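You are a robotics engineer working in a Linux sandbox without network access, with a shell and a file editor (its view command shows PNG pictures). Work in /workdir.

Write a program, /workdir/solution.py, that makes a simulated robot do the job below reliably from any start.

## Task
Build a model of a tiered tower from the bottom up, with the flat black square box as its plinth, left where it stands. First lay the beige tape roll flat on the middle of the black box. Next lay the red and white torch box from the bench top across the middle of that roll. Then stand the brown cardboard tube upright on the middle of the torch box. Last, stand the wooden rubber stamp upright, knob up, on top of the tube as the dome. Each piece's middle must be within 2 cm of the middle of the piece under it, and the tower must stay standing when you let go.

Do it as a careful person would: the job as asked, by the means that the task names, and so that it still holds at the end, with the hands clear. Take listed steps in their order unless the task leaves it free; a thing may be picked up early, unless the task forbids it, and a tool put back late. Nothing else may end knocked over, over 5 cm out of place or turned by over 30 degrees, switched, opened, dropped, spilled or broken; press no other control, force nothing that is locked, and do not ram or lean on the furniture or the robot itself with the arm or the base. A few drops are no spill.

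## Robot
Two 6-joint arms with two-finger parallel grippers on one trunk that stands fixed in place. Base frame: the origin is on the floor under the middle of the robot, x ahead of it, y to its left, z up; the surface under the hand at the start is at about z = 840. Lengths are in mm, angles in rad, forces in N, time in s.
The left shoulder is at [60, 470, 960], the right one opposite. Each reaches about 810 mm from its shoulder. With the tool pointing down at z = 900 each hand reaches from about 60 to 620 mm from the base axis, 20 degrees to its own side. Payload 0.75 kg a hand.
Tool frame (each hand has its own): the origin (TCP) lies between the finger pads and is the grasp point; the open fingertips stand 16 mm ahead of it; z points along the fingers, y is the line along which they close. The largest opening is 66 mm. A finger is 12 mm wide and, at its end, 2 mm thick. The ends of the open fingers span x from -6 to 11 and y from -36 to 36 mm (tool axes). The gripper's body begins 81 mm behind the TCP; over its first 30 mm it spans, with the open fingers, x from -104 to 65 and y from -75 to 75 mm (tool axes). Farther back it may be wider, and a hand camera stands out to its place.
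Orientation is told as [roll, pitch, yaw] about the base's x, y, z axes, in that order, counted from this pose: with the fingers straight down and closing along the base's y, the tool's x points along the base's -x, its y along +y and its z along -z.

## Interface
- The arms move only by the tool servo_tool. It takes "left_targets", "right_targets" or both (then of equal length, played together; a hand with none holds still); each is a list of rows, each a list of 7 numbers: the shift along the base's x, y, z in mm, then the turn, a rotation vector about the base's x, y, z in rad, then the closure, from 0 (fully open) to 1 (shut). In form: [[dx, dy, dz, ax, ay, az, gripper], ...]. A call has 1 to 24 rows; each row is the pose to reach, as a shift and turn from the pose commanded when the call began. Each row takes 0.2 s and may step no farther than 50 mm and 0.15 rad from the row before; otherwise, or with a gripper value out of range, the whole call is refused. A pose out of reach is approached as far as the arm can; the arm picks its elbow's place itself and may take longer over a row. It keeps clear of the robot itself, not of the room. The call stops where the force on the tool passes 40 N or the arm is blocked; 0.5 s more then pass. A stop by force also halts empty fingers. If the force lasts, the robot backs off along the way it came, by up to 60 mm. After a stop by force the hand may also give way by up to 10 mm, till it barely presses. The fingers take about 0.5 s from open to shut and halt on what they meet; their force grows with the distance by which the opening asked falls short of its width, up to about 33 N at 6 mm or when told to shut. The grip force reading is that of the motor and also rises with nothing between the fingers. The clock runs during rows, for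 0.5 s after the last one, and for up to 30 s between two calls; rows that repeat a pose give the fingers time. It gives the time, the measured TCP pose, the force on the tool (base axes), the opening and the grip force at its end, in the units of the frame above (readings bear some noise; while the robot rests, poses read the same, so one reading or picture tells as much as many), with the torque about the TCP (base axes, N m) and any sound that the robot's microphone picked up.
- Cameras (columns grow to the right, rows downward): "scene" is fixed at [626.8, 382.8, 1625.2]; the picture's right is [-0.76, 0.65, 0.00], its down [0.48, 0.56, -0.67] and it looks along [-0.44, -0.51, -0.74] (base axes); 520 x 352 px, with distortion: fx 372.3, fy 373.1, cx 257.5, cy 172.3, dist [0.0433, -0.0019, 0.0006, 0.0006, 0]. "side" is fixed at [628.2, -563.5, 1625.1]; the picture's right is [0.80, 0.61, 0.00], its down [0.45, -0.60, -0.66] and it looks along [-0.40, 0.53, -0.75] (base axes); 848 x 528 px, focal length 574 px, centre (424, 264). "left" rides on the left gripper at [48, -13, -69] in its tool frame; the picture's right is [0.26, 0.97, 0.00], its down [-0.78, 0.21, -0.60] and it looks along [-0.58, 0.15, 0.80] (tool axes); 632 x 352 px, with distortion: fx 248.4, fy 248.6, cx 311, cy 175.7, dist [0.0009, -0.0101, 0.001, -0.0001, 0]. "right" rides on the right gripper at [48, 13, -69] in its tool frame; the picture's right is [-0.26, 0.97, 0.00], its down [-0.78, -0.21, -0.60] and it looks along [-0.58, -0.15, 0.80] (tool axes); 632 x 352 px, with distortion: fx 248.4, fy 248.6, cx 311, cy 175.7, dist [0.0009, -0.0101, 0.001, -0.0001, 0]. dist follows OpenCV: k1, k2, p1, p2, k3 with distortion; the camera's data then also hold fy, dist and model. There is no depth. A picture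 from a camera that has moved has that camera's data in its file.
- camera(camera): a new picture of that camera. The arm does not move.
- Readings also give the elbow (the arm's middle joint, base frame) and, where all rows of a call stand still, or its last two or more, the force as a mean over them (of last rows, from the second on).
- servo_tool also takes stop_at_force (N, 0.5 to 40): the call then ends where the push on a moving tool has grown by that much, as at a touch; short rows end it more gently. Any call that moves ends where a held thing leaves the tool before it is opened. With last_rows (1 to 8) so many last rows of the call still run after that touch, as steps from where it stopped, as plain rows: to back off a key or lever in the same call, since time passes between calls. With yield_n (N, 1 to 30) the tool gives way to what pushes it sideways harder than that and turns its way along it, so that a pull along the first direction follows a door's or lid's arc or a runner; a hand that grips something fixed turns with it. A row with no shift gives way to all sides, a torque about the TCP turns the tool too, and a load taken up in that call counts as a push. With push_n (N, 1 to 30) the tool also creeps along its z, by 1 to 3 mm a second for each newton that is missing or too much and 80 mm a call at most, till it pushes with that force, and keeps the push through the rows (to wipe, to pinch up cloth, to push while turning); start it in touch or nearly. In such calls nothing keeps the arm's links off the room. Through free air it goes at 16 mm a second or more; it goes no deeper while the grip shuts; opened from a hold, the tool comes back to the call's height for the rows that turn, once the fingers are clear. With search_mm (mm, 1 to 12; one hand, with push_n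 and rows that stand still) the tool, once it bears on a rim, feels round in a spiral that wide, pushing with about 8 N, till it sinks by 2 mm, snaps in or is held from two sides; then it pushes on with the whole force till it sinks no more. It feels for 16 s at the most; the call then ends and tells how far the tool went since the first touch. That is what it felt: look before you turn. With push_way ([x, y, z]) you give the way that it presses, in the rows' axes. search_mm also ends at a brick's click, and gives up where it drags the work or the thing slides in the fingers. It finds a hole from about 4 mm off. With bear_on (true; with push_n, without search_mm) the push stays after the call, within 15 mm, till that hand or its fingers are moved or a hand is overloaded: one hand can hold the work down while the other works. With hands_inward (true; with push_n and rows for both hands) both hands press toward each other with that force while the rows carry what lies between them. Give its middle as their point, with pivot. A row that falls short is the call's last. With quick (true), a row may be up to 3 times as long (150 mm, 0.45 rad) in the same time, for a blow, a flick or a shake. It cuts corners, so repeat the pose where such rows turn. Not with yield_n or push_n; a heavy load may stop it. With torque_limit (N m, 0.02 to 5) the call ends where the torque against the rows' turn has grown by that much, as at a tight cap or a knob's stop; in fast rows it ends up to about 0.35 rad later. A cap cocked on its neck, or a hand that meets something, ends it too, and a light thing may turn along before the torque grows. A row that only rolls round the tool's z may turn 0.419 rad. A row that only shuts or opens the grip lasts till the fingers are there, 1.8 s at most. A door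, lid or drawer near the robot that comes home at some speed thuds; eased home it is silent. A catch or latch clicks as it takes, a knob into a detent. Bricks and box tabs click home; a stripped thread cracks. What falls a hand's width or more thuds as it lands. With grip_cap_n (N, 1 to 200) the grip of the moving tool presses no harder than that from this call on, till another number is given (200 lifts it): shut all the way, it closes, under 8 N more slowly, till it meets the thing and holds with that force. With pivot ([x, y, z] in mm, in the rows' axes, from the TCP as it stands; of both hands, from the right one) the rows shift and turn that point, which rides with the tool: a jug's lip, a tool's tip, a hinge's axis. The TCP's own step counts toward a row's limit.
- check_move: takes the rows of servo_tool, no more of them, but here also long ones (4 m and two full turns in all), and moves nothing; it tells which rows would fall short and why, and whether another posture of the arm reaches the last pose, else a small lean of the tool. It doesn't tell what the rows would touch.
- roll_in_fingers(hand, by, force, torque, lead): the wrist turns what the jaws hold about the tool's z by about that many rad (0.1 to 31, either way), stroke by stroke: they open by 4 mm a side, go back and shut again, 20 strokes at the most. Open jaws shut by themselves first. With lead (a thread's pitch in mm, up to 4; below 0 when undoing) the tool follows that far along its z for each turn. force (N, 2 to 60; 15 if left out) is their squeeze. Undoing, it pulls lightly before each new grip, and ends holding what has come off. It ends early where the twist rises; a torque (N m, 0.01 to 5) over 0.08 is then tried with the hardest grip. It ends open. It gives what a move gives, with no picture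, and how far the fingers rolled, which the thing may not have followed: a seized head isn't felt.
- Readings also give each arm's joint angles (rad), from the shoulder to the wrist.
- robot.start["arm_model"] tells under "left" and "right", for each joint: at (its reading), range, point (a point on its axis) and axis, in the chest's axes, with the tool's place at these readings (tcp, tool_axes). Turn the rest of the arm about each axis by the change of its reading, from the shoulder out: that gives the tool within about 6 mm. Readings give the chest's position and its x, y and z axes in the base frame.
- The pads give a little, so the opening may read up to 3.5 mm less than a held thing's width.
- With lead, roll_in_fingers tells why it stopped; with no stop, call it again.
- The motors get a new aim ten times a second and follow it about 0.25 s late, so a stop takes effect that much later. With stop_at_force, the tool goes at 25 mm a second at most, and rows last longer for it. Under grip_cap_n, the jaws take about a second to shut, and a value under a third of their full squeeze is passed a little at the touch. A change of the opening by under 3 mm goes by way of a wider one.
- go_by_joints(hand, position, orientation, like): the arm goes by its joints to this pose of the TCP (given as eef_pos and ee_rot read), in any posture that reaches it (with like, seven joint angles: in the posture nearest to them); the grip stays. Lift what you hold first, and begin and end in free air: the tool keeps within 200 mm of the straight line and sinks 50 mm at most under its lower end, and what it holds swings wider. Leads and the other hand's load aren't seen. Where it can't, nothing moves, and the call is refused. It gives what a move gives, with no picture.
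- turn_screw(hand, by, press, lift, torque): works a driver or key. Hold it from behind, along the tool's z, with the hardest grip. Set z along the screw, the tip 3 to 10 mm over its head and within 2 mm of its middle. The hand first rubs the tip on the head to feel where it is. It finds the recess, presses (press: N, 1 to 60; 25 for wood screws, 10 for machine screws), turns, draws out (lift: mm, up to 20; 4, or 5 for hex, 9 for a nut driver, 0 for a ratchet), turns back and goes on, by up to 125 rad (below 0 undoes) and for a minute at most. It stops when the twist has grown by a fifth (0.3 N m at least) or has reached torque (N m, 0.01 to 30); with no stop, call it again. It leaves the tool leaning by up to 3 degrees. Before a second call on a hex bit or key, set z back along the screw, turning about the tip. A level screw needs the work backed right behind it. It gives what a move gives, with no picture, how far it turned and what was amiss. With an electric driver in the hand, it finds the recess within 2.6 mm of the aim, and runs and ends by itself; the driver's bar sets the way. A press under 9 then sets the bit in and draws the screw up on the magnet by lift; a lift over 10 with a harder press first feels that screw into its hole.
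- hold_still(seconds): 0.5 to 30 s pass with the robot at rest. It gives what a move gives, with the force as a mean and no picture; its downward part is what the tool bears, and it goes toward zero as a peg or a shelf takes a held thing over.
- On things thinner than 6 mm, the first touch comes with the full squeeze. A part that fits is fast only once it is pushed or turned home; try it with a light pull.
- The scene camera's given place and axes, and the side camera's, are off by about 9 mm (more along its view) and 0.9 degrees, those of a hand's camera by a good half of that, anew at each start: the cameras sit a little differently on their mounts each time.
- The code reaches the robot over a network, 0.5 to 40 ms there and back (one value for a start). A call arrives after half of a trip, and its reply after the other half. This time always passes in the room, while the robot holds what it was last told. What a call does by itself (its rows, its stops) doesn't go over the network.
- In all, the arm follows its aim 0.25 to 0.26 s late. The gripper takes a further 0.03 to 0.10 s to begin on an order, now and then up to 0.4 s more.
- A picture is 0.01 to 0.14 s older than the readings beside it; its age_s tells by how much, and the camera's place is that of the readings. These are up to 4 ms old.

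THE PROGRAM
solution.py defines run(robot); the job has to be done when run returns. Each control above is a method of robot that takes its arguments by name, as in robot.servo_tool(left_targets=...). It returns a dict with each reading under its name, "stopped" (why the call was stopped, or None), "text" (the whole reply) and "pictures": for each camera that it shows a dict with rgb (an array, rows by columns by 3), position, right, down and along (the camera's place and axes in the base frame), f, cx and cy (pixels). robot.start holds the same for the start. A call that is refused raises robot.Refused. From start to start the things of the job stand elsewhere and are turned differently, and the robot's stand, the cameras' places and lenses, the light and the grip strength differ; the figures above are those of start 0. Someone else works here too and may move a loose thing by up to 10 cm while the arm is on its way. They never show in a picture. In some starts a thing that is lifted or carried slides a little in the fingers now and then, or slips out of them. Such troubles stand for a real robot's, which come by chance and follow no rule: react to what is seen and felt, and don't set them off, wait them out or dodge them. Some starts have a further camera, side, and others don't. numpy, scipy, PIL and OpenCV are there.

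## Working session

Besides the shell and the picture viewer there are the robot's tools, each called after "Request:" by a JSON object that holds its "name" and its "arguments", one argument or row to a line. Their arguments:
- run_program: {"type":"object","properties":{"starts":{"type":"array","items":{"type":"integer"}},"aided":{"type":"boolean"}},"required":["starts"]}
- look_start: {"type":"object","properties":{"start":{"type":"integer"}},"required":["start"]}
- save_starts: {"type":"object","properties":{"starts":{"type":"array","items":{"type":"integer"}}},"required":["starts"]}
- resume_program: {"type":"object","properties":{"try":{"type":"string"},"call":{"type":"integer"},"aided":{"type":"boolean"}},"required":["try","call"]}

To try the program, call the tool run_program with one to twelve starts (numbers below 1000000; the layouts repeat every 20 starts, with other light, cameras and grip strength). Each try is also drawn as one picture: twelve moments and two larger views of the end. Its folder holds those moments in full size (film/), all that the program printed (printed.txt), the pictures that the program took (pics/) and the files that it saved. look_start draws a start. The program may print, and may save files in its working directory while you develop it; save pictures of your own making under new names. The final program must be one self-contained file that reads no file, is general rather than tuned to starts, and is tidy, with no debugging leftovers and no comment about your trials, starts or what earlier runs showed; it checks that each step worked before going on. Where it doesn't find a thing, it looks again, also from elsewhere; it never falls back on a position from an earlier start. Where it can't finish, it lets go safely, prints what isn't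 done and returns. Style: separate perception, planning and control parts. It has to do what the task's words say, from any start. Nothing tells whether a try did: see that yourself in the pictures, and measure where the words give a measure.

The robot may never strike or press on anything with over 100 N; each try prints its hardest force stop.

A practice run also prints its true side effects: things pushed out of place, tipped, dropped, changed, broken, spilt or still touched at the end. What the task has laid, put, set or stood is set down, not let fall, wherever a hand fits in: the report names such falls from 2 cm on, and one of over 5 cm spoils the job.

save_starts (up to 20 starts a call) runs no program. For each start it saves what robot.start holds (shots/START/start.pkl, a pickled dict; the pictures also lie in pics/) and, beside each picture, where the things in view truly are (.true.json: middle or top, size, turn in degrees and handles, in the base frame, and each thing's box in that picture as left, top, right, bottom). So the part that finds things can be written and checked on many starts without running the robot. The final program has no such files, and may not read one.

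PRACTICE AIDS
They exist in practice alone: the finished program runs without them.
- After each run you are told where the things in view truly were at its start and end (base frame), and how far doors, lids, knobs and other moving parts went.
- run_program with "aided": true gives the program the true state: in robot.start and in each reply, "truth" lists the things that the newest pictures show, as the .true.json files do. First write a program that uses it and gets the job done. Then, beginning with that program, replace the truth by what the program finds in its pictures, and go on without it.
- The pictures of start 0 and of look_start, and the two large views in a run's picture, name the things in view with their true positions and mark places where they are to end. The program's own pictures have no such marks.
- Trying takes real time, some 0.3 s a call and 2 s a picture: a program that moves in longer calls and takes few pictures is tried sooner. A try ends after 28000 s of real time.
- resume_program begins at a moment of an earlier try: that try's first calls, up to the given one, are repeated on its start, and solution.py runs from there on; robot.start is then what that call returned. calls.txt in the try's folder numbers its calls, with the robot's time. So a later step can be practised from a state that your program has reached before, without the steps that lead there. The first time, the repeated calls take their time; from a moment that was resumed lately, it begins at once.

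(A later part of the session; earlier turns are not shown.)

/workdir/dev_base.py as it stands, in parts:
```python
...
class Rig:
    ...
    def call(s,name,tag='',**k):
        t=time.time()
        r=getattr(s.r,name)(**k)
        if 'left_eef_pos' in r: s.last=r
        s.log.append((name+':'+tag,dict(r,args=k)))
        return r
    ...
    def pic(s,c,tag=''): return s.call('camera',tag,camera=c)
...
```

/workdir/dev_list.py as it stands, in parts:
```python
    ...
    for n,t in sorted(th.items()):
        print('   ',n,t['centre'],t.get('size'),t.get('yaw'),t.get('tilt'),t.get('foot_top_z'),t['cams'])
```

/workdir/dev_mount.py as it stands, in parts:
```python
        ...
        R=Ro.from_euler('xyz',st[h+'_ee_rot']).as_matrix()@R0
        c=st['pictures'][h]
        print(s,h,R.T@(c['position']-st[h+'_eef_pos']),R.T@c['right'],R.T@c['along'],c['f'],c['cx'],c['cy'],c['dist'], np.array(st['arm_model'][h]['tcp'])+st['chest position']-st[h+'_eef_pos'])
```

Request:
{"name": "run_program", "arguments": {
  "starts": [0,1,5],
  "aided": true
}}

```text
start 0: the program ran to its end; ended at 67 s after 85 calls; force stops 0; side effects: none; picture: runs/003_start0/film.png
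truly, at the start (base frame, mm): beige tape roll middle [367.0, 180.0, 864.0], turned -3.0 degrees; flat dark box middle [399.0, -25.0, 865.0], turned 94.0 degrees; torch box middle [326.0, -346.0, 865.0], turned -90.0 degrees; empty label core middle [477.0, 145.0, 892.0], turned -112.0 degrees; rubber stamp middle [531.0, -242.0, 879.0], turned -90.0 degrees; small carton front flap middle [577.0, -435.0, 995.0], turned to 104.0 degrees (shut 0.0, open 110.0); small carton left flap middle [645.0, -343.0, 990.0], turned to 108.0 degrees (shut 0.0, open 110.0)
truly, at the end (base frame, mm): beige tape roll middle [367.0, 180.0, 864.0], turned -3.0 degrees; flat dark box middle [399.0, -25.0, 865.0], turned 94.0 degrees; torch box middle [326.0, -346.0, 865.0], turned -90.0 degrees; empty label core middle [477.0, 145.0, 892.0], turned -112.0 degrees; rubber stamp middle [531.0, -242.0, 879.0], turned -90.0 degrees; small carton front flap middle [577.0, -435.0, 995.0], turned to 104.0 degrees (shut 0.0, open 110.0); small carton left flap middle [645.0, -343.0, 990.0], turned to 108.0 degrees (shut 0.0, open 110.0); small carton middle [645.0, -435.0, 902.0], turned -90.0 degrees; small carton right flap middle [645.0, -522.0, 991.0], turned to 98.0 degrees (shut 0.0, open 110.0); wide carton front flap middle [494.0, 688.0, 1048.0], turned to 221.2 degrees (shut 0.0, open 150.0); small carton back flap middle [712.0, -435.0, 995.0], turned to 102.0 degrees (shut 0.0, open 110.0); ochre carton front flap middle [517.0, 696.0, 1104.0], turned to 218.2 degrees (shut 0.0, open 150.0); large carton front flap middle [545.0, 690.0, 1143.0], turned to 213.3 degrees (shut 0.0, open 150.0); huge carton front flap middle [481.0, 702.0, 981.0], turned to 236.0 degrees (shut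 0.0, open 150.0); tall carton front flap middle [575.0, 689.0, 1183.0], turned to 211.3 degrees (shut 0.0, open 150.0)
truly, parts that move: small carton front flap turns from 0 (shut) to 110 (open) degrees: 104 at the start, 104 to 104 on the way, 104 at the end; small carton left flap turns from 0 (shut) to 110 (open) degrees: 108 at the start, 108 to 108 on the way, 108 at the end; small carton right flap turns from 0 (shut) to 110 (open) degrees: 98 at the start, 98 to 98 on the way, 98 at the end; huge carton right flap turns from 0 (shut) to 150 (open) degrees: 241 at the start, 241 to 241 on the way, 241 at the end; wide carton front flap turns from 0 (shut) to 150 (open) degrees: 221.2 at the start, 221.2 to 221.2 on the way, 221.2 at the end; ochre carton front flap turns from 0 (shut) to 150 (open) degrees: 218.2 at the start, 218.2 to 218.2 on the way, 218.2 at the end; large carton front flap turns from 0 (shut) to 150 (open) degrees: 213.3 at the start, 213.3 to 213.3 on the way, 213.3 at the end; huge carton front flap turns from 0 (shut) to 150 (open) degrees: 236 at the start, 236 to 236 on the way, 236 at the end
grip right 66.0 0.0
grip right 33.0 0.0
grip right 0.0 25.7
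grip right 66.0 0.1

start 1: the program ran to its end; ended at 68 s after 85 calls; force stops 0; side effects: none; picture: runs/003_start1/film.png
truly, at the start (base frame, mm): beige tape roll middle [384.0, 251.0, 864.0], turned -37.0 degrees; flat dark box middle [420.0, -21.0, 865.0], turned -93.0 degrees; torch box middle [399.0, -209.0, 865.0], turned -90.0 degrees; empty label core middle [532.0, 193.0, 892.0], turned -117.0 degrees; rubber stamp middle [536.0, -177.0, 879.0], turned -90.0 degrees; small carton left flap middle [645.0, -293.0, 990.0], turned to 108.0 degrees (shut 0.0, open 110.0); small carton front flap middle [577.0, -385.0, 995.0], turned to 104.0 degrees (shut 0.0, open 110.0)
truly, at the end (base frame, mm): beige tape roll middle [384.0, 251.0, 864.0], turned -37.0 degrees; flat dark box middle [420.0, -21.0, 865.0], turned -93.0 degrees; torch box middle [399.0, -209.0, 865.0], turned -90.0 degrees; empty label core middle [532.0, 193.0, 892.0], turned -117.0 degrees; rubber stamp middle [536.0, -177.0, 879.0], turned -90.0 degrees; small carton front flap middle [577.0, -385.0, 995.0], turned to 104.0 degrees (shut 0.0, open 110.0); small carton left flap middle [645.0, -293.0, 990.0], turned to 108.0 degrees (shut 0.0, open 110.0); small carton middle [645.0, -385.0, 902.0], turned -90.0 degrees; small carton right flap middle [645.0, -472.0, 991.0], turned to 98.0 degrees (shut 0.0, open 110.0); small carton back flap middle [712.0, -385.0, 995.0], turned to 102.0 degrees (shut 0.0, open 110.0); wide carton front flap middle [494.0, 738.0, 1048.0], turned to 221.2 degrees (shut 0.0, open 150.0); ochre carton front flap middle [517.0, 746.0, 1104.0], turned to 218.2 degrees (shut 0.0, open 150.0); large carton front flap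 middle [545.0, 740.0, 1143.0], turned to 213.3 degrees (shut 0.0, open 150.0)
truly, parts that move: small carton left flap turns from 0 (shut) to 110 (open) degrees: 108 at the start, 108 to 108 on the way, 108 at the end; small carton front flap turns from 0 (shut) to 110 (open) degrees: 104 at the start, 104 to 104 on the way, 104 at the end; small carton right flap turns from 0 (shut) to 110 (open) degrees: 98 at the start, 98 to 98 on the way, 98 at the end; huge carton right flap turns from 0 (shut) to 150 (open) degrees: 241 at the start, 241 to 241 on the way, 241 at the end; wide carton right flap turns from 0 (shut) to 150 (open) degrees: 226.2 at the start, 226.2 to 226.2 on the way, 226.2 at the end; ochre carton right flap turns from 0 (shut) to 150 (open) degrees: 217.2 at the start, 217.2 to 217.2 on the way, 217.2 at the end; wide carton front flap turns from 0 (shut) to 150 (open) degrees: 221.2 at the start, 221.2 to 221.2 on the way, 221.2 at the end; ochre carton front flap turns from 0 (shut) to 150 (open) degrees: 218.2 at the start, 218.2 to 218.2 on the way, 218.2 at the end
grip right 66.0 0.1
grip right 33.0 0.1
grip right 0.0 25.6
grip right 65.8 0.0

start 5: the program ran to its end; ended at 68 s after 85 calls; force stops 0; side effects: none; picture: runs/003_start5/film.png
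truly, at the start (base frame, mm): beige tape roll middle [354.0, 234.0, 864.0], turned 10.0 degrees; flat dark box middle [429.0, -10.0, 865.0], turned 178.0 degrees; torch box middle [342.0, -266.0, 865.0], turned -90.0 degrees; empty label core middle [516.0, 213.0, 892.0], turned -3.0 degrees; rubber stamp middle [537.0, -235.0, 879.0], turned -90.0 degrees; small carton front flap middle [577.0, -385.0, 995.0], turned to 104.0 degrees (shut 0.0, open 110.0); small carton left flap middle [645.0, -293.0, 990.0], turned to 108.0 degrees (shut 0.0, open 110.0)
truly, at the end (base frame, mm): beige tape roll middle [354.0, 234.0, 864.0], turned 10.0 degrees; flat dark box middle [429.0, -10.0, 865.0], turned 178.0 degrees; torch box middle [342.0, -266.0, 865.0], turned -90.0 degrees; empty label core middle [516.0, 213.0, 892.0], turned -3.0 degrees; rubber stamp middle [537.0, -235.0, 879.0], turned -90.0 degrees; small carton front flap middle [577.0, -385.0, 995.0], turned to 104.0 degrees (shut 0.0, open 110.0); small carton left flap middle [645.0, -293.0, 990.0], turned to 108.0 degrees (shut 0.0, open 110.0); small carton middle [645.0, -385.0, 902.0], turned -90.0 degrees; small carton right flap middle [645.0, -472.0, 991.0], turned to 98.0 degrees (shut 0.0, open 110.0); small carton back flap middle [712.0, -385.0, 995.0], turned to 102.0 degrees (shut 0.0, open 110.0); wide carton front flap middle [494.0, 738.0, 1048.0], turned to 221.2 degrees (shut 0.0, open 150.0); ochre carton front flap middle [517.0, 746.0, 1104.0], turned to 218.2 degrees (shut 0.0, open 150.0); large carton front flap middle [545.0, 740.0, 1143.0], turned to 213.3 degrees (shut 0.0, open 150.0)
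truly, parts that move: small carton front flap turns from 0 (shut) to 110 (open) degrees: 104 at the start, 104 to 104 on the way, 104 at the end; small carton left flap turns from 0 (shut) to 110 (open) degrees: 108 at the start, 108 to 108 on the way, 108 at the end; small carton right flap turns from 0 (shut) to 110 (open) degrees: 98 at the start, 98 to 98 on the way, 98 at the end; huge carton right flap turns from 0 (shut) to 150 (open) degrees: 241 at the start, 241 to 241 on the way, 241 at the end; wide carton right flap turns from 0 (shut) to 150 (open) degrees: 226.2 at the start, 226.2 to 226.2 on the way, 226.2 at the end; ochre carton right flap turns from 0 (shut) to 150 (open) degrees: 217.2 at the start, 217.2 to 217.2 on the way, 217.2 at the end; wide carton front flap turns from 0 (shut) to 150 (open) degrees: 221.2 at the start, 221.2 to 221.2 on the way, 221.2 at the end; ochre carton front flap turns from 0 (shut) to 150 (open) degrees: 218.2 at the start, 218.2 to 218.2 on the way, 218.2 at the end
grip right 65.8 0.0
grip right 33.0 0.1
grip right 0.0 26.0
grip right 66.1 0.0
```

```bash
cd /workdir; cat > dev_view.py <<'E'
import pickle,cv2,numpy as np,sys
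def pics(run):
    L=pickle.load(open(f'runs/{run}/log.pkl','rb')); out=[]; last=L[0][1]
    for n,r in L:
        if 'left_eef_pos' in r: last=r
        for c,p in r['pictures'].items(): out.append((c,p,last,r.get('truth'),n))
    return out
def proj(p,X):
    R=np.array([p['right'],p['down'],p['along']]);Y=(np.asarray(X)-p['position'])@R.T
    z=np.maximum(Y[:,2],1);x=Y[:,0]/z;y=Y[:,1]/z
    return np.c_[p['f']*x+p['cx'],p['f']*y+p['cy']]
def mont(ims,cols,name,sc=1):
    h=max(i.shape[0] for i in ims);w=max(i.shape[1] for i in ims)
    a=[cv2.copyMakeBorder(i,0,h-i.shape[0],0,w-i.shape[1],0) for i in ims]
    while len(a)%cols:a.append(a[0]*0)
    m=np.vstack([np.hstack(a[i:i+cols]) for i in range(0,len(a),cols)])
    if sc!=1:m=cv2.resize(m,None,fx=sc,fy=sc,interpolation=cv2.INTER_AREA if sc<1 else cv2.INTER_CUBIC)
    cv2.imwrite(name,m)
if __name__=='__main__':
    P=pics(sys.argv[1]);ims=[]
    for i,(c,p,st,tr,n) in enumerate(P):
        if c!=sys.argv[2]:continue
        im=p['rgb'][:,:,::-1].copy()
        for t in tr:
            if t['name']=='flat dark box':
                a=np.radians(t['yaw']);R=np.array([[np.cos(a),-np.sin(a),0],[np.sin(a),np.cos(a),0],[0,0,1]])
                X=(np.array([[1,1,1],[1,-1,1],[-1,-1,1],[-1,1,1]])*t['size']/2)@R.T+t['centre']
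                cv2.polylines(im,[proj(p,X).astype(np.int32)],True,(0,255,0),1)
        cv2.putText(im,str(i),(5,20),0,.7,(0,255,255),2);ims.append(im)
    mont(ims[1:],3,'v/a.png',.8)
E
python3 dev_view.py 003_start0 left; cp v/a.png v/b.png; python3 dev_view.py 003_start0 right
```

```text
(no output)
```

View /workdir/v/b.png

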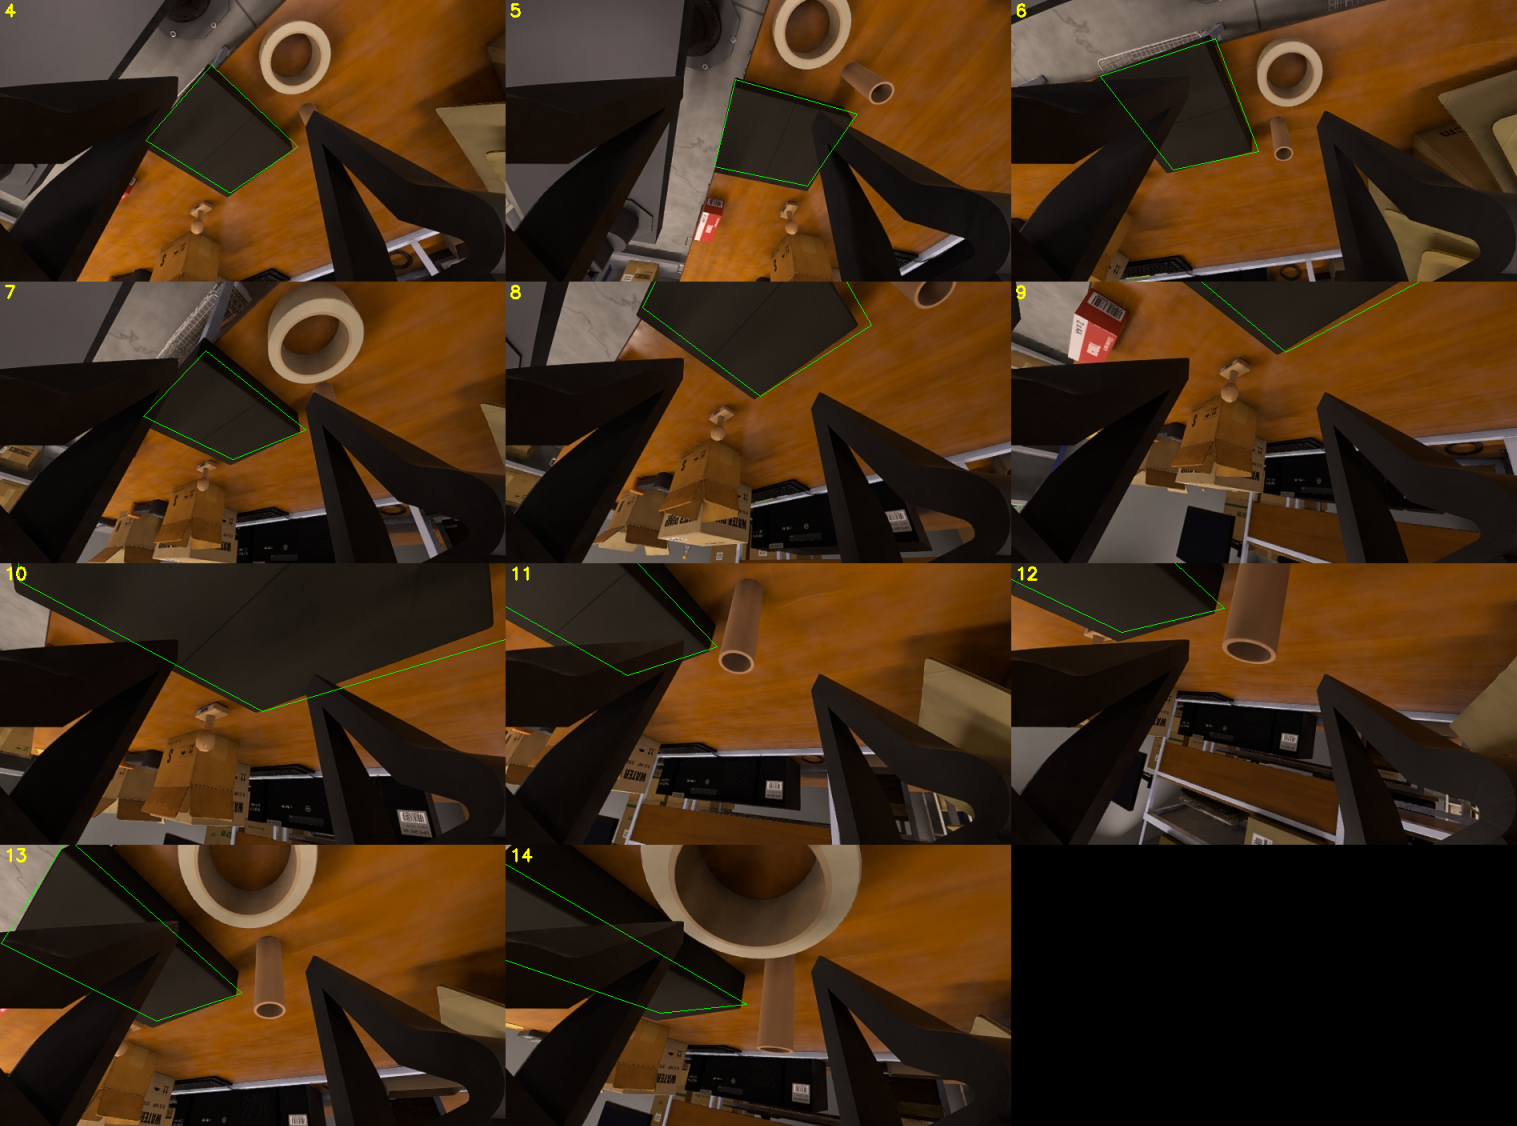

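View /workdir/v/a.png

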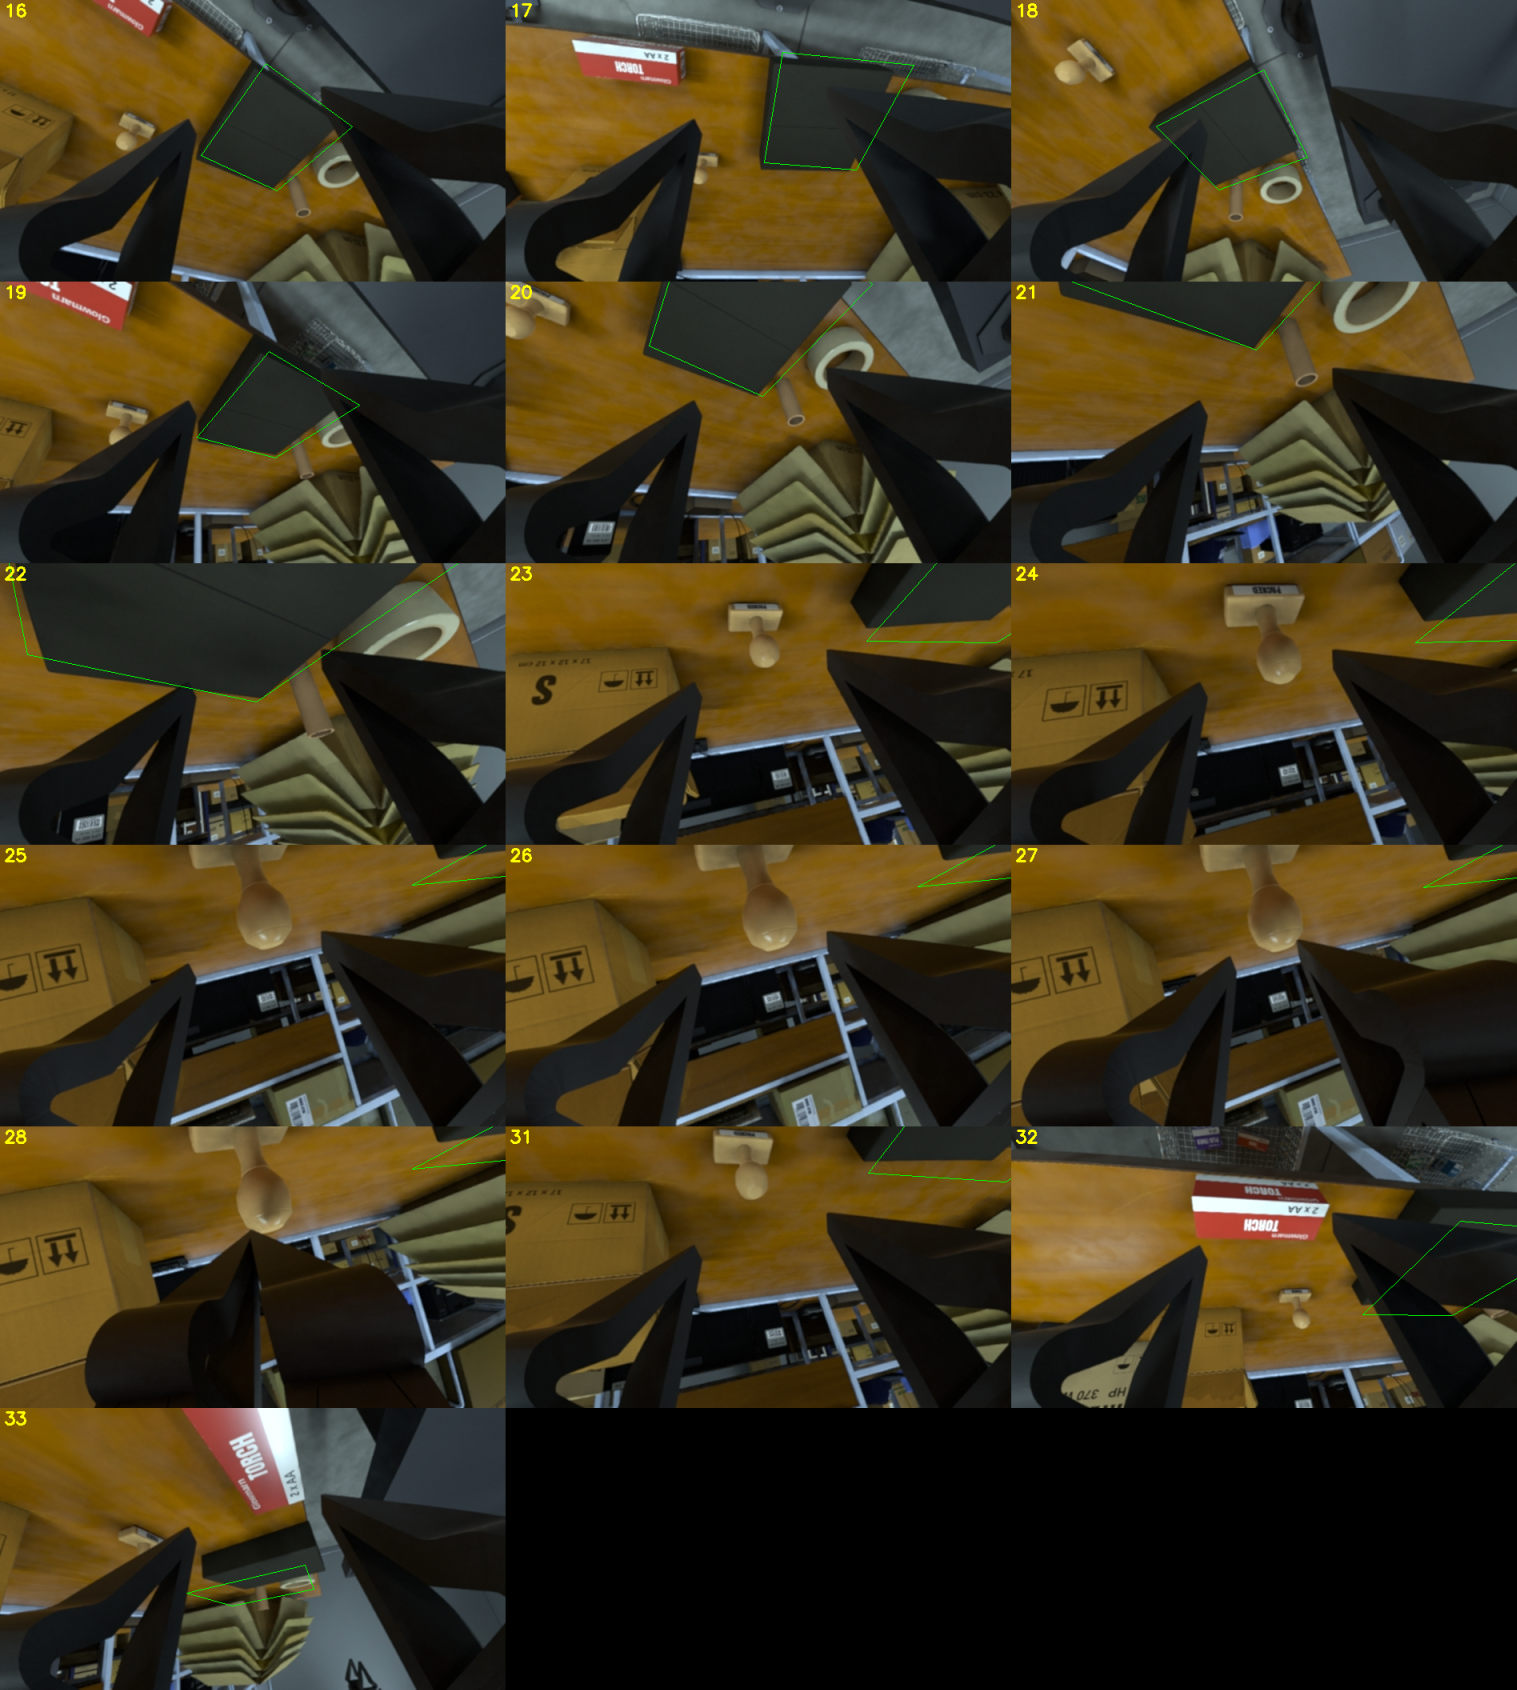

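```bash
cd /workdir; cat > /tmp/z.py <<'E'
import sys; sys.path.insert(0,'/workdir')
from dev_view import *
ims=[]
for run in('003_start1','003_start5'):
    P=pics(run)
    for i,(x,y) in ((24,(215,0)),(25,(225,0)),(12,(200,0)),(14,(230,0))):
        ims.append(cv2.resize(P[i][1]['rgb'][y:y+170,x:x+180,::-1],None,fx=2.5,fy=2.5,interpolation=cv2.INTER_CUBIC)[::-1,::-1])
mont(ims,4,'v/a.png')
P=pics('003_start5')
ims=[cv2.resize(P[i][1]['rgb'][:,:,::-1],(848,528)) for i in(29,30)]
mont(ims,2,'v/b.png')
E
python3 /tmp/z.py
```

```text
(no output)
```

View /workdir/v/a.png

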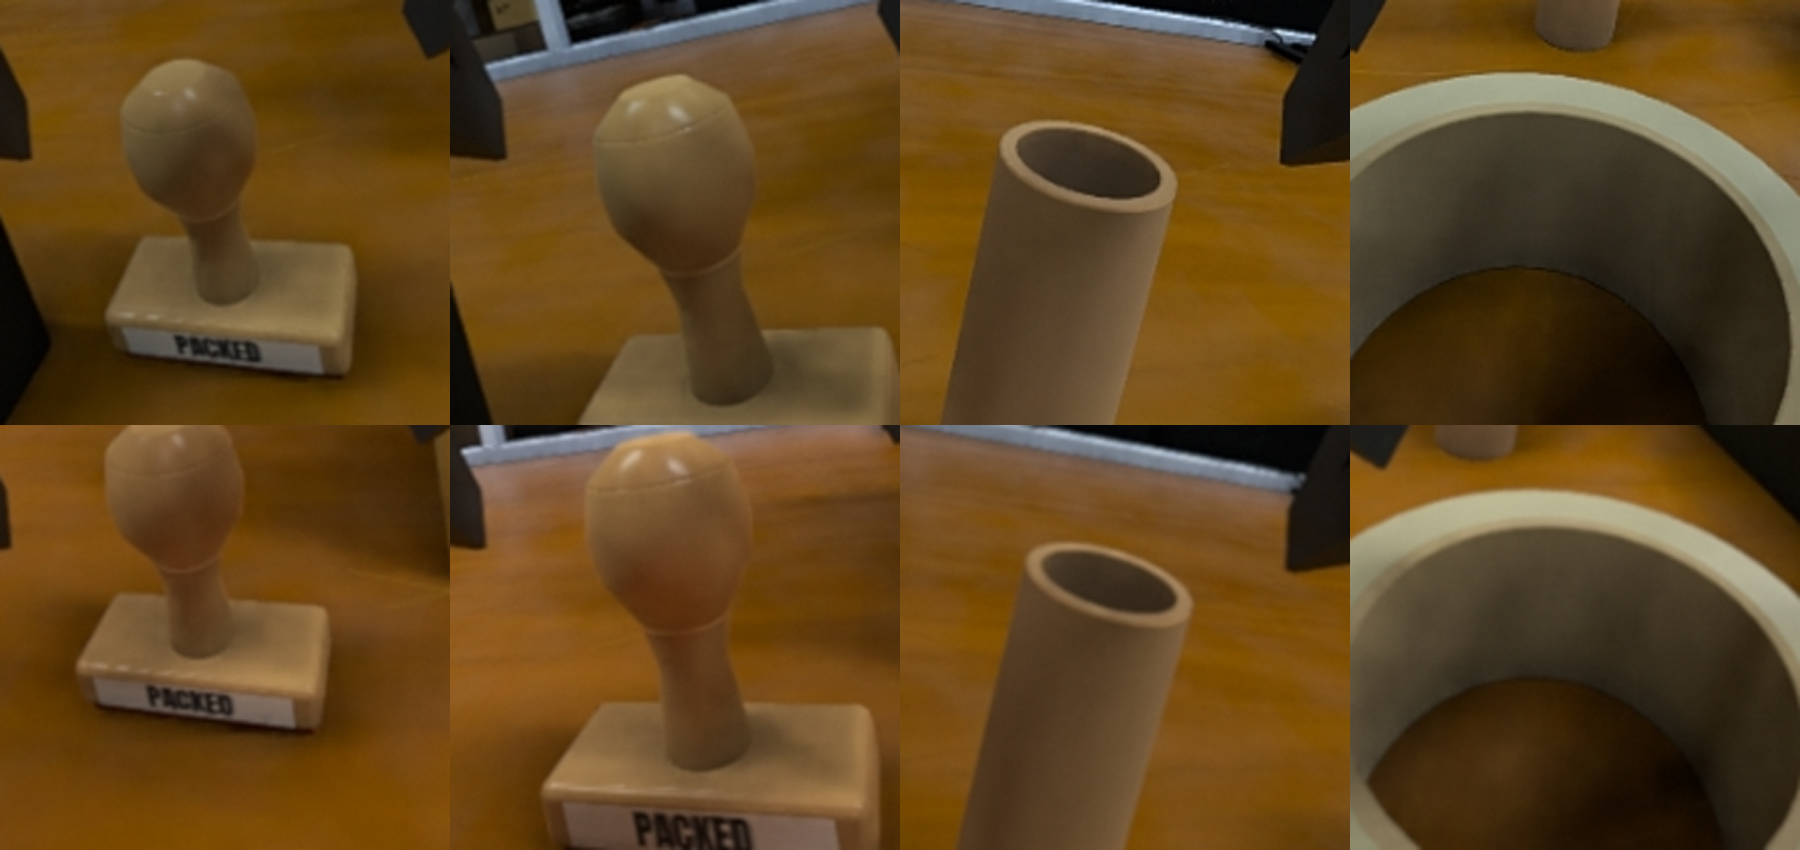

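View /workdir/v/b.png

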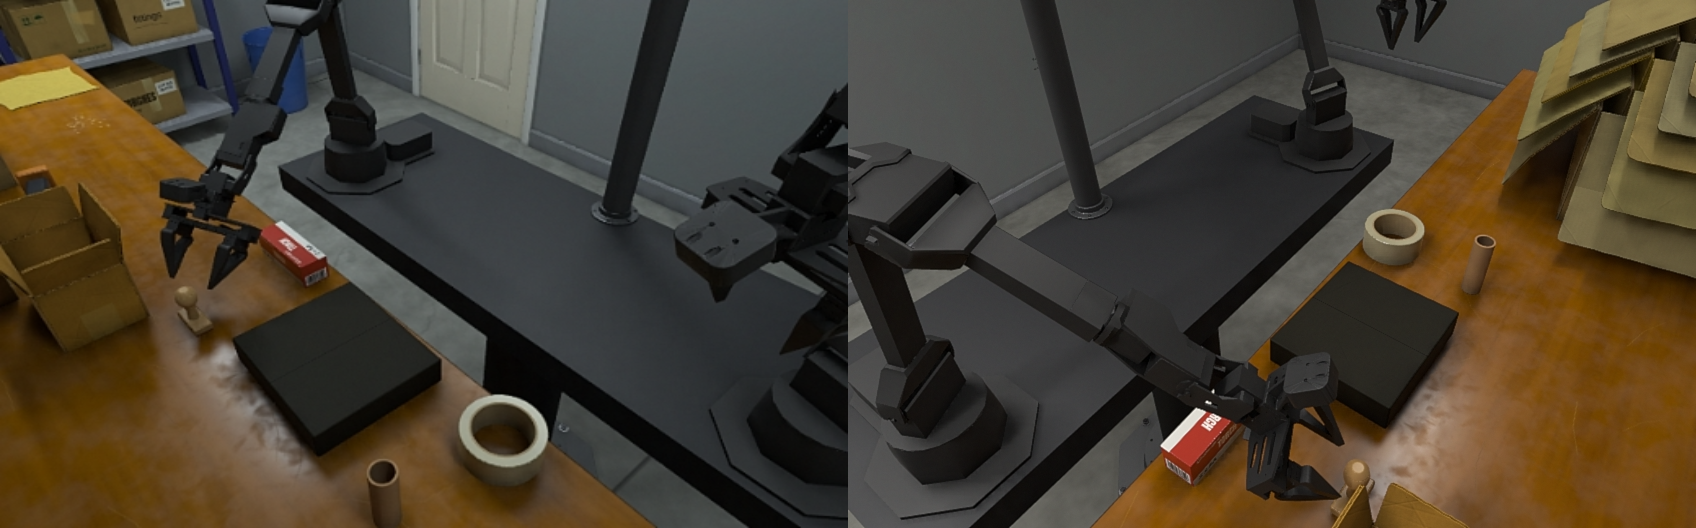

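```bash
mkdir -p /workdir/src; cd /workdir
cat > dev_geo.py <<'E'
import cv2, numpy as np
from scipy.spatial.transform import Rotation
UP=np.array([0,0,1.])
def turn(v): return Rotation.from_rotvec(v).as_matrix()
def turn_of(R): return Rotation.from_matrix(R).as_rotvec()
def frame(R=np.eye(3),p=(0,0,0)):
    T=np.eye(4);T[:3,:3]=R;T[:3,3]=p;return T
def apply(T,X): return X@T[:3,:3].T+T[:3,3]
def unit(v): return v/(np.linalg.norm(v,axis=-1,keepdims=True)+1e-12)
inv=np.linalg.inv
def nudged(T,d): return frame(turn(d[3:])@T[:3,:3],T[:3,3]+d[:3])
class Block:
    def __init__(s,size,z0,r=0.):
        s.half=np.array(size)/2;s.mid=np.array([0,0,z0+size[2]/2]);s.r=r
    def contour(s,eye,step):
        e=eye-s.mid;P=[];T=[];K=[]
        for a in range(3):
            b,c=(a+1)%3,(a+2)%3
            n=max(2,int(2*s.half[a]/step));t=(np.arange(n)+.5)/n*2-1
            for sb in(-1,1):
                for sc in(-1,1):
                    fb=e[b]*sb>s.half[b];fc=e[c]*sc>s.half[c]
                    if not(fb or fc):continue
                    X=np.zeros((n,3));X[:,a]=t*(s.half[a]-s.r);X[:,b]=sb*(s.half[b]-.3*s.r);X[:,c]=sc*(s.half[c]-.3*s.r)
                    P.append(X+s.mid);T.append(np.tile(np.eye(3)[a],(n,1)));K.append(np.full(n,(0 if fb!=fc else 10)+(0 if a==2 else 1 if X[0,2]>0 else 2)))
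        if not P: return np.zeros((0,3)),np.zeros((0,3)),np.zeros(0,int)
        return np.vstack(P),np.vstack(T),np.concatenate(K)
    def hides(s,eye,X,m):
        d=X-eye;d=np.where(abs(d)<1e-9,1e-9,d);h=s.half+m-.3*s.r
        a=(s.mid-h-eye)/d;b=(s.mid+h-eye)/d
        lo=np.minimum(a,b).max(1);hi=np.maximum(a,b).min(1)
        return (lo<hi)&(lo<1)&(hi>0)
def span(eye,d,r):
    a=(d[:,:2]**2).sum(1)+1e-12;b=d[:,:2]@eye[:2];c=eye[:2]@eye[:2]-r*r
    q=b*b-a*c;w=np.sqrt(np.maximum(q,0));return (-b-w)/a,(-b+w)/a
class Ring:
    def __init__(s,ro,ri,z0,z1): s.ro,s.ri,s.z0,s.z1=ro,ri,z0,z1
    def contour(s,eye,step):
        P=[];T=[];K=[]
        for k,(r,z) in enumerate(((s.ro,s.z1),(s.ri,s.z1),(s.ro,s.z0),(s.ri,s.z0))):
            n=max(12,int(2*np.pi*r/step));a=np.arange(n)*2*np.pi/n
            P.append(np.c_[r*np.cos(a),r*np.sin(a),np.full(n,z)]);T.append(np.c_[-np.sin(a),np.cos(a),np.zeros(n)]);K.append(np.full(n,k))
        D=np.hypot(*eye[:2])
        if D>s.ro:
            n=max(2,int((s.z1-s.z0)/step));z=s.z0+(np.arange(n)+.5)/n*(s.z1-s.z0)
            for sg in(-1,1):
                a=np.arctan2(eye[1],eye[0])+sg*np.arccos(s.ro/D)
                P.append(np.c_[np.full(n,s.ro*np.cos(a)),np.full(n,s.ro*np.sin(a)),z]);T.append(np.tile(UP,(n,1)));K.append(np.full(n,4))
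        return np.vstack(P),np.vstack(T),np.concatenate(K)
    def hides(s,eye,X,m):
        d=X-eye;dz=np.where(abs(d[:,2])<1e-9,1e-9,d[:,2]);a=(s.z0-m-eye[2])/dz;b=(s.z1+m-eye[2])/dz
        o0,o1=span(eye,d,s.ro+m);i0,i1=span(eye,d,s.ri-m)
        lo=np.maximum(np.maximum(np.minimum(a,b),o0),0);hi=np.minimum(np.minimum(np.maximum(a,b),o1),1)
        return (lo<hi)&((lo<i0)|(hi>i1))
class Lathe:
    def __init__(s,prof): s.prof=np.array(prof,float)
    def contour(s,eye,step):
        z,r=s.prof.T;L=np.r_[0,np.cumsum(np.hypot(np.diff(z),np.diff(r)))]
        t=np.linspace(0,L[-1],80);zz=np.interp(t,L,z);rr=np.interp(t,L,r)
        from scipy.ndimage import gaussian_filter1d as gf
        nr=gf(np.gradient(zz),2);nz=-gf(np.gradient(rr),2)
        D=np.hypot(*eye[:2])+1e-6;c=(rr*nr-(eye[2]-zz)*nz)/(D*np.maximum(nr,1e-3));ok=abs(c)<1
        P=[];T=[]
        for sg in(-1,1):
            a=np.arctan2(eye[1],eye[0])+sg*np.arccos(np.clip(c,-1,1))
            X=np.c_[rr*np.cos(a),rr*np.sin(a),zz];N=np.c_[nr*np.cos(a),nr*np.sin(a),nz]
            X=X[ok];N=N[ok]
            if len(X)<2: continue
            l=np.r_[0,np.cumsum(np.linalg.norm(np.diff(X,axis=0),axis=1))];i=np.unique(np.searchsorted(l,np.arange(0,l[-1],step)))
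            P.append(X[i]);T.append(unit(np.cross(N[i],eye-X[i])))
        if not P: return np.zeros((0,3)),np.zeros((0,3)),np.zeros(0,int)
        P=np.vstack(P);return P,np.vstack(T),(P[:,2]//6).astype(int)+20
    def hides(s,eye,X,m):
        d=X-eye;L=np.linalg.norm(d,axis=1);t0=-(d@(eye-[0,0,s.prof[:,0].mean()]))/L**2
        t=np.clip(t0[:,None]+np.linspace(-35,35,24)/L[:,None],0,1);Q=eye+t[...,None]*d[:,None]
        return (np.hypot(Q[...,0],Q[...,1])<np.interp(Q[...,2],*s.prof.T,left=-9,right=-9)+m).any(1)
SHAPES={'flat dark box':[Block((200,220,50),0)],'torch box':[Block((140,50,50),0)],'beige tape roll':[Ring(51.5,38,0,48)],
 'empty label core':[Ring(16.5,13,0,104)],'rubber stamp':[Block((62,32,20),0,2),Lathe([(20,8.5),(35,6.5),(44,8),(52,12.5),(62,15),(70,13),(76,7),(78,0)])]}
def truth_poses(tr):
    out={}
    for t in tr:
        if t['name'] in SHAPES and t['tilt']<2:
            out[t['name']]=frame(turn([0,0,np.radians(t['yaw'])]),[*t['centre'][:2],t['foot_top_z'][0]])
    return out
class Pic:
    def __init__(s,d):
        s.rgb=d['rgb'];s.f=np.array([d['f'],d.get('fy',d['f'])]);s.c=np.array([d['cx'],d['cy']]);s.dist=d.get('dist',np.zeros(5))
        u,_,v=np.linalg.svd(np.c_[d['right'],d['down'],d['along']]);s.T=frame(u@v,d['position'])
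        s.lab=cv2.GaussianBlur(cv2.cvtColor(s.rgb.astype(np.float32)/255,cv2.COLOR_RGB2Lab),(0,0),.7)
        s.h,s.w=s.rgb.shape[:2];s._maps=None
    def project(s,Y):
        xy=Y[...,:2]/np.maximum(Y[...,2:],5);xy=np.clip(xy,-1.8,1.8);x,y=xy[...,0],xy[...,1];r=x*x+y*y;k1,k2,p1,p2,k3=s.dist
        g=1+r*(k1+r*(k2+r*k3))
        return np.stack([x*g+2*p1*x*y+p2*(r+2*x*x),y*g+p1*(r+2*y*y)+2*p2*x*y],-1)*s.f+s.c
    def maps(s):
        if s._maps is None:
            gx=cv2.Sobel(s.lab,-1,1,0)/8;gy=cv2.Sobel(s.lab,-1,0,1)/8;M=[]
            for k in range(12):
                a=k*np.pi/12;c,n=np.cos(a),np.sin(a)
                g=np.linalg.norm(gx*c+gy*n,axis=2);t=np.linalg.norm(-gx*n+gy*c,axis=2)
                g=np.maximum(g-1.2*t,0);M.append(g*g/(g*g+2.5**2))
            s._maps=[]
            for w in(5,2.5,1):
                k=cv2.getStructuringElement(cv2.MORPH_ELLIPSE,(int(w)*2+1,)*2)
                s._maps.append(np.array([cv2.GaussianBlur(cv2.dilate(m,k) if w>1 else m,(0,0),w*.6) for m in M]))
        return s._maps
    def edges(s,u,n,reach):
        o=np.arange(-reach-1,reach+1.01,.5);U=(u[:,None]+o[:,None]*n[:,None]).astype(np.float32)
        v=cv2.remap(s.lab,U[...,0],U[...,1],cv2.INTER_LINEAR,borderMode=cv2.BORDER_REPLICATE)
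        g=np.linalg.norm(v[:,2:]-v[:,:-2],axis=2);g=cv2.GaussianBlur(g,(3,1),.8)
        a,b,c=g[:,:-2],g[:,1:-1],g[:,2:];pk=(b>a)&(b>=c)
        pos=o[2:-2]+.25*(a-c)/np.minimum(a-2*b+c,-1e-6)*pk
        return pos,pk*b*b/(b*b+2.5**2),b
def contour(pic,T,poses,px=5,mask=None):
    """world points, tangents, owner, kind"""
    out=[]
    for name,O in poses.items():
        eye=apply(inv(O),T[:3,3]);step=px*max(60,np.linalg.norm(eye-[0,0,40]))/pic.f[0]
        for sh in SHAPES[name]:
            X,t,k=sh.contour(eye,step);X=apply(O,X);t=t@O[:3,:3].T
            Y=apply(inv(T),X);u=pic.project(Y);ok=(Y[:,2]>20)&(u>3).all(1)&(u[:,0]<pic.w-4)&(u[:,1]<pic.h-4)
            for n2,O2 in poses.items():
                for s2 in SHAPES[n2]:
                    if ok.any(): ok[ok]&=~s2.hides(apply(inv(O2),T[:3,3]),apply(inv(O2),X[ok]),-.8 if n2==name else -.2)
            if mask is not None: ok[ok]&=~mask[u[ok,1].astype(int),u[ok,0].astype(int)]
            out.append((X[ok],t[ok],np.array([name]*ok.sum(),object),k[ok]))
    return [np.concatenate(a) for a in zip(*out)]
def lin(pic,T,X,t):
    Y=apply(inv(T),X);u=pic.project(Y);e=unit(pic.project(apply(inv(T),X+.05*t))-u);n=np.c_[-e[:,1],e[:,0]]
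    J=np.stack([(pic.project(apply(inv(nudged(T,d)),X))-u)/1e-4 for d in np.eye(6)*1e-4],-1)
    return u,n,J
def search(pic,u,n,J,P,rng):
    w,V=np.linalg.eigh(P);L=V*np.sqrt(np.maximum(w,0));A=J@L
    k=np.round(np.arctan2(n[:,1],n[:,0])/(np.pi/12)).astype(int)%12
    def score(M,Z):
        U=np.rint(u+np.einsum('pij,sj->spi',A,Z)).astype(int)
        return M[k,np.clip(U[...,1],0,pic.h-1),np.clip(U[...,0],0,pic.w-1)].sum(1)/np.sqrt(len(u))*3-.5*(Z*Z).sum(1)*.3
    H=np.einsum('pij,pik->jk',A,A)/len(u)
    Z=rng.normal(size=(4000,len(w)))
    for M,sg in zip(np.repeat(np.arange(3),3),(4,3,3,2,1.5,1.5,1,.7,.5)):
        sc=score(pic.maps()[M],Z);top=Z[np.argsort(-sc)[:40]]
        C=np.linalg.cholesky(inv(H/sg**2*len(w)/2+np.eye(len(w))*8))
        Z=np.vstack([top,np.repeat(top,25,0)+rng.normal(size=(1000,len(w)))@C.T])
    return L@top[0]
def fit_camera(pic,poses,T0,P,mask=None,do_search=True):
    d=np.zeros(6);X,t,o,k=contour(pic,T0,poses,6,mask)
    if len(X)<15: return None
    if do_search: d=search(pic,*lin(pic,T0,X,t),P,np.random.default_rng(0))
    for sg in(3,2,1.5,1,.7,.7):
        T=nudged(T0,d);X,t,o,k=contour(pic,T,poses,4,mask)
        if len(X)<15: return None
        u,n,J=lin(pic,T,X,t);pos,st,_=pic.edges(u,n,np.ceil(3*sg));W=st*np.exp(-.5*(pos/sg)**2);i=W.argmax(1);a=np.arange(len(u))
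        r=pos[a,i];w=W[a,i]/(W[a,i]+.15);Jn=np.einsum('pi,pij->pj',n,J)
        H=Jn.T@(Jn*w[:,None])/1.5**2+inv(P);d=d+np.linalg.solve(H,Jn.T@(w*r)/1.5**2-inv(P)@d)
    return dict(T=nudged(T0,d),d=d,H=H-inv(P),X=X,t=t,o=o,k=k,u=u,n=n,r=r,w=w)
def draw(pic,u,w=None,sc=2):
    im=cv2.resize(pic.rgb[:,:,::-1],None,fx=sc,fy=sc,interpolation=cv2.INTER_CUBIC)
    for i,q in enumerate(u):
        x,y=np.rint((q+.5)*sc-.5).astype(int);im[max(y-1,0):y+1,max(x-1,0):x+1]=(0,255,0) if w is None or w[i]>.5 else (0,0,255)
    return im
E
cat > dev_fingmask.py <<'E'
import pickle,cv2,numpy as np
from dev_view import mont
ims=[]
for h in('left','right'):
    A=np.array([pickle.load(open(f'shots/{s}/start.pkl','rb'))['pictures'][h]['rgb'] for s in range(20)]).astype(np.float32)
    m=(A.max(3)<52).mean(0)
    ims.append(cv2.cvtColor((m*255).astype(np.uint8),cv2.COLOR_GRAY2BGR))
mont(ims,2,'v/a.png')
E
python3 dev_fingmask.py
cat > /tmp/z.py <<'E'
import sys; sys.path.insert(0,'/workdir')
from dev_view import *
P=pics('003_start1')
ims=[]
for i in (26,27,28):
    im=P[i][1]['rgb'][:,:,::-1].astype(np.float32)/255
    ims.append((im**.5*255).astype(np.uint8))
P=pics('003_start5');im=P[12][1]['rgb'][:,:,::-1].astype(np.float32)/255; ims.append((im**.5*255).astype(np.uint8))
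mont(ims,2,'v/b.png',1.4)
E
python3 /tmp/z.py
```

```text
(no output)
```

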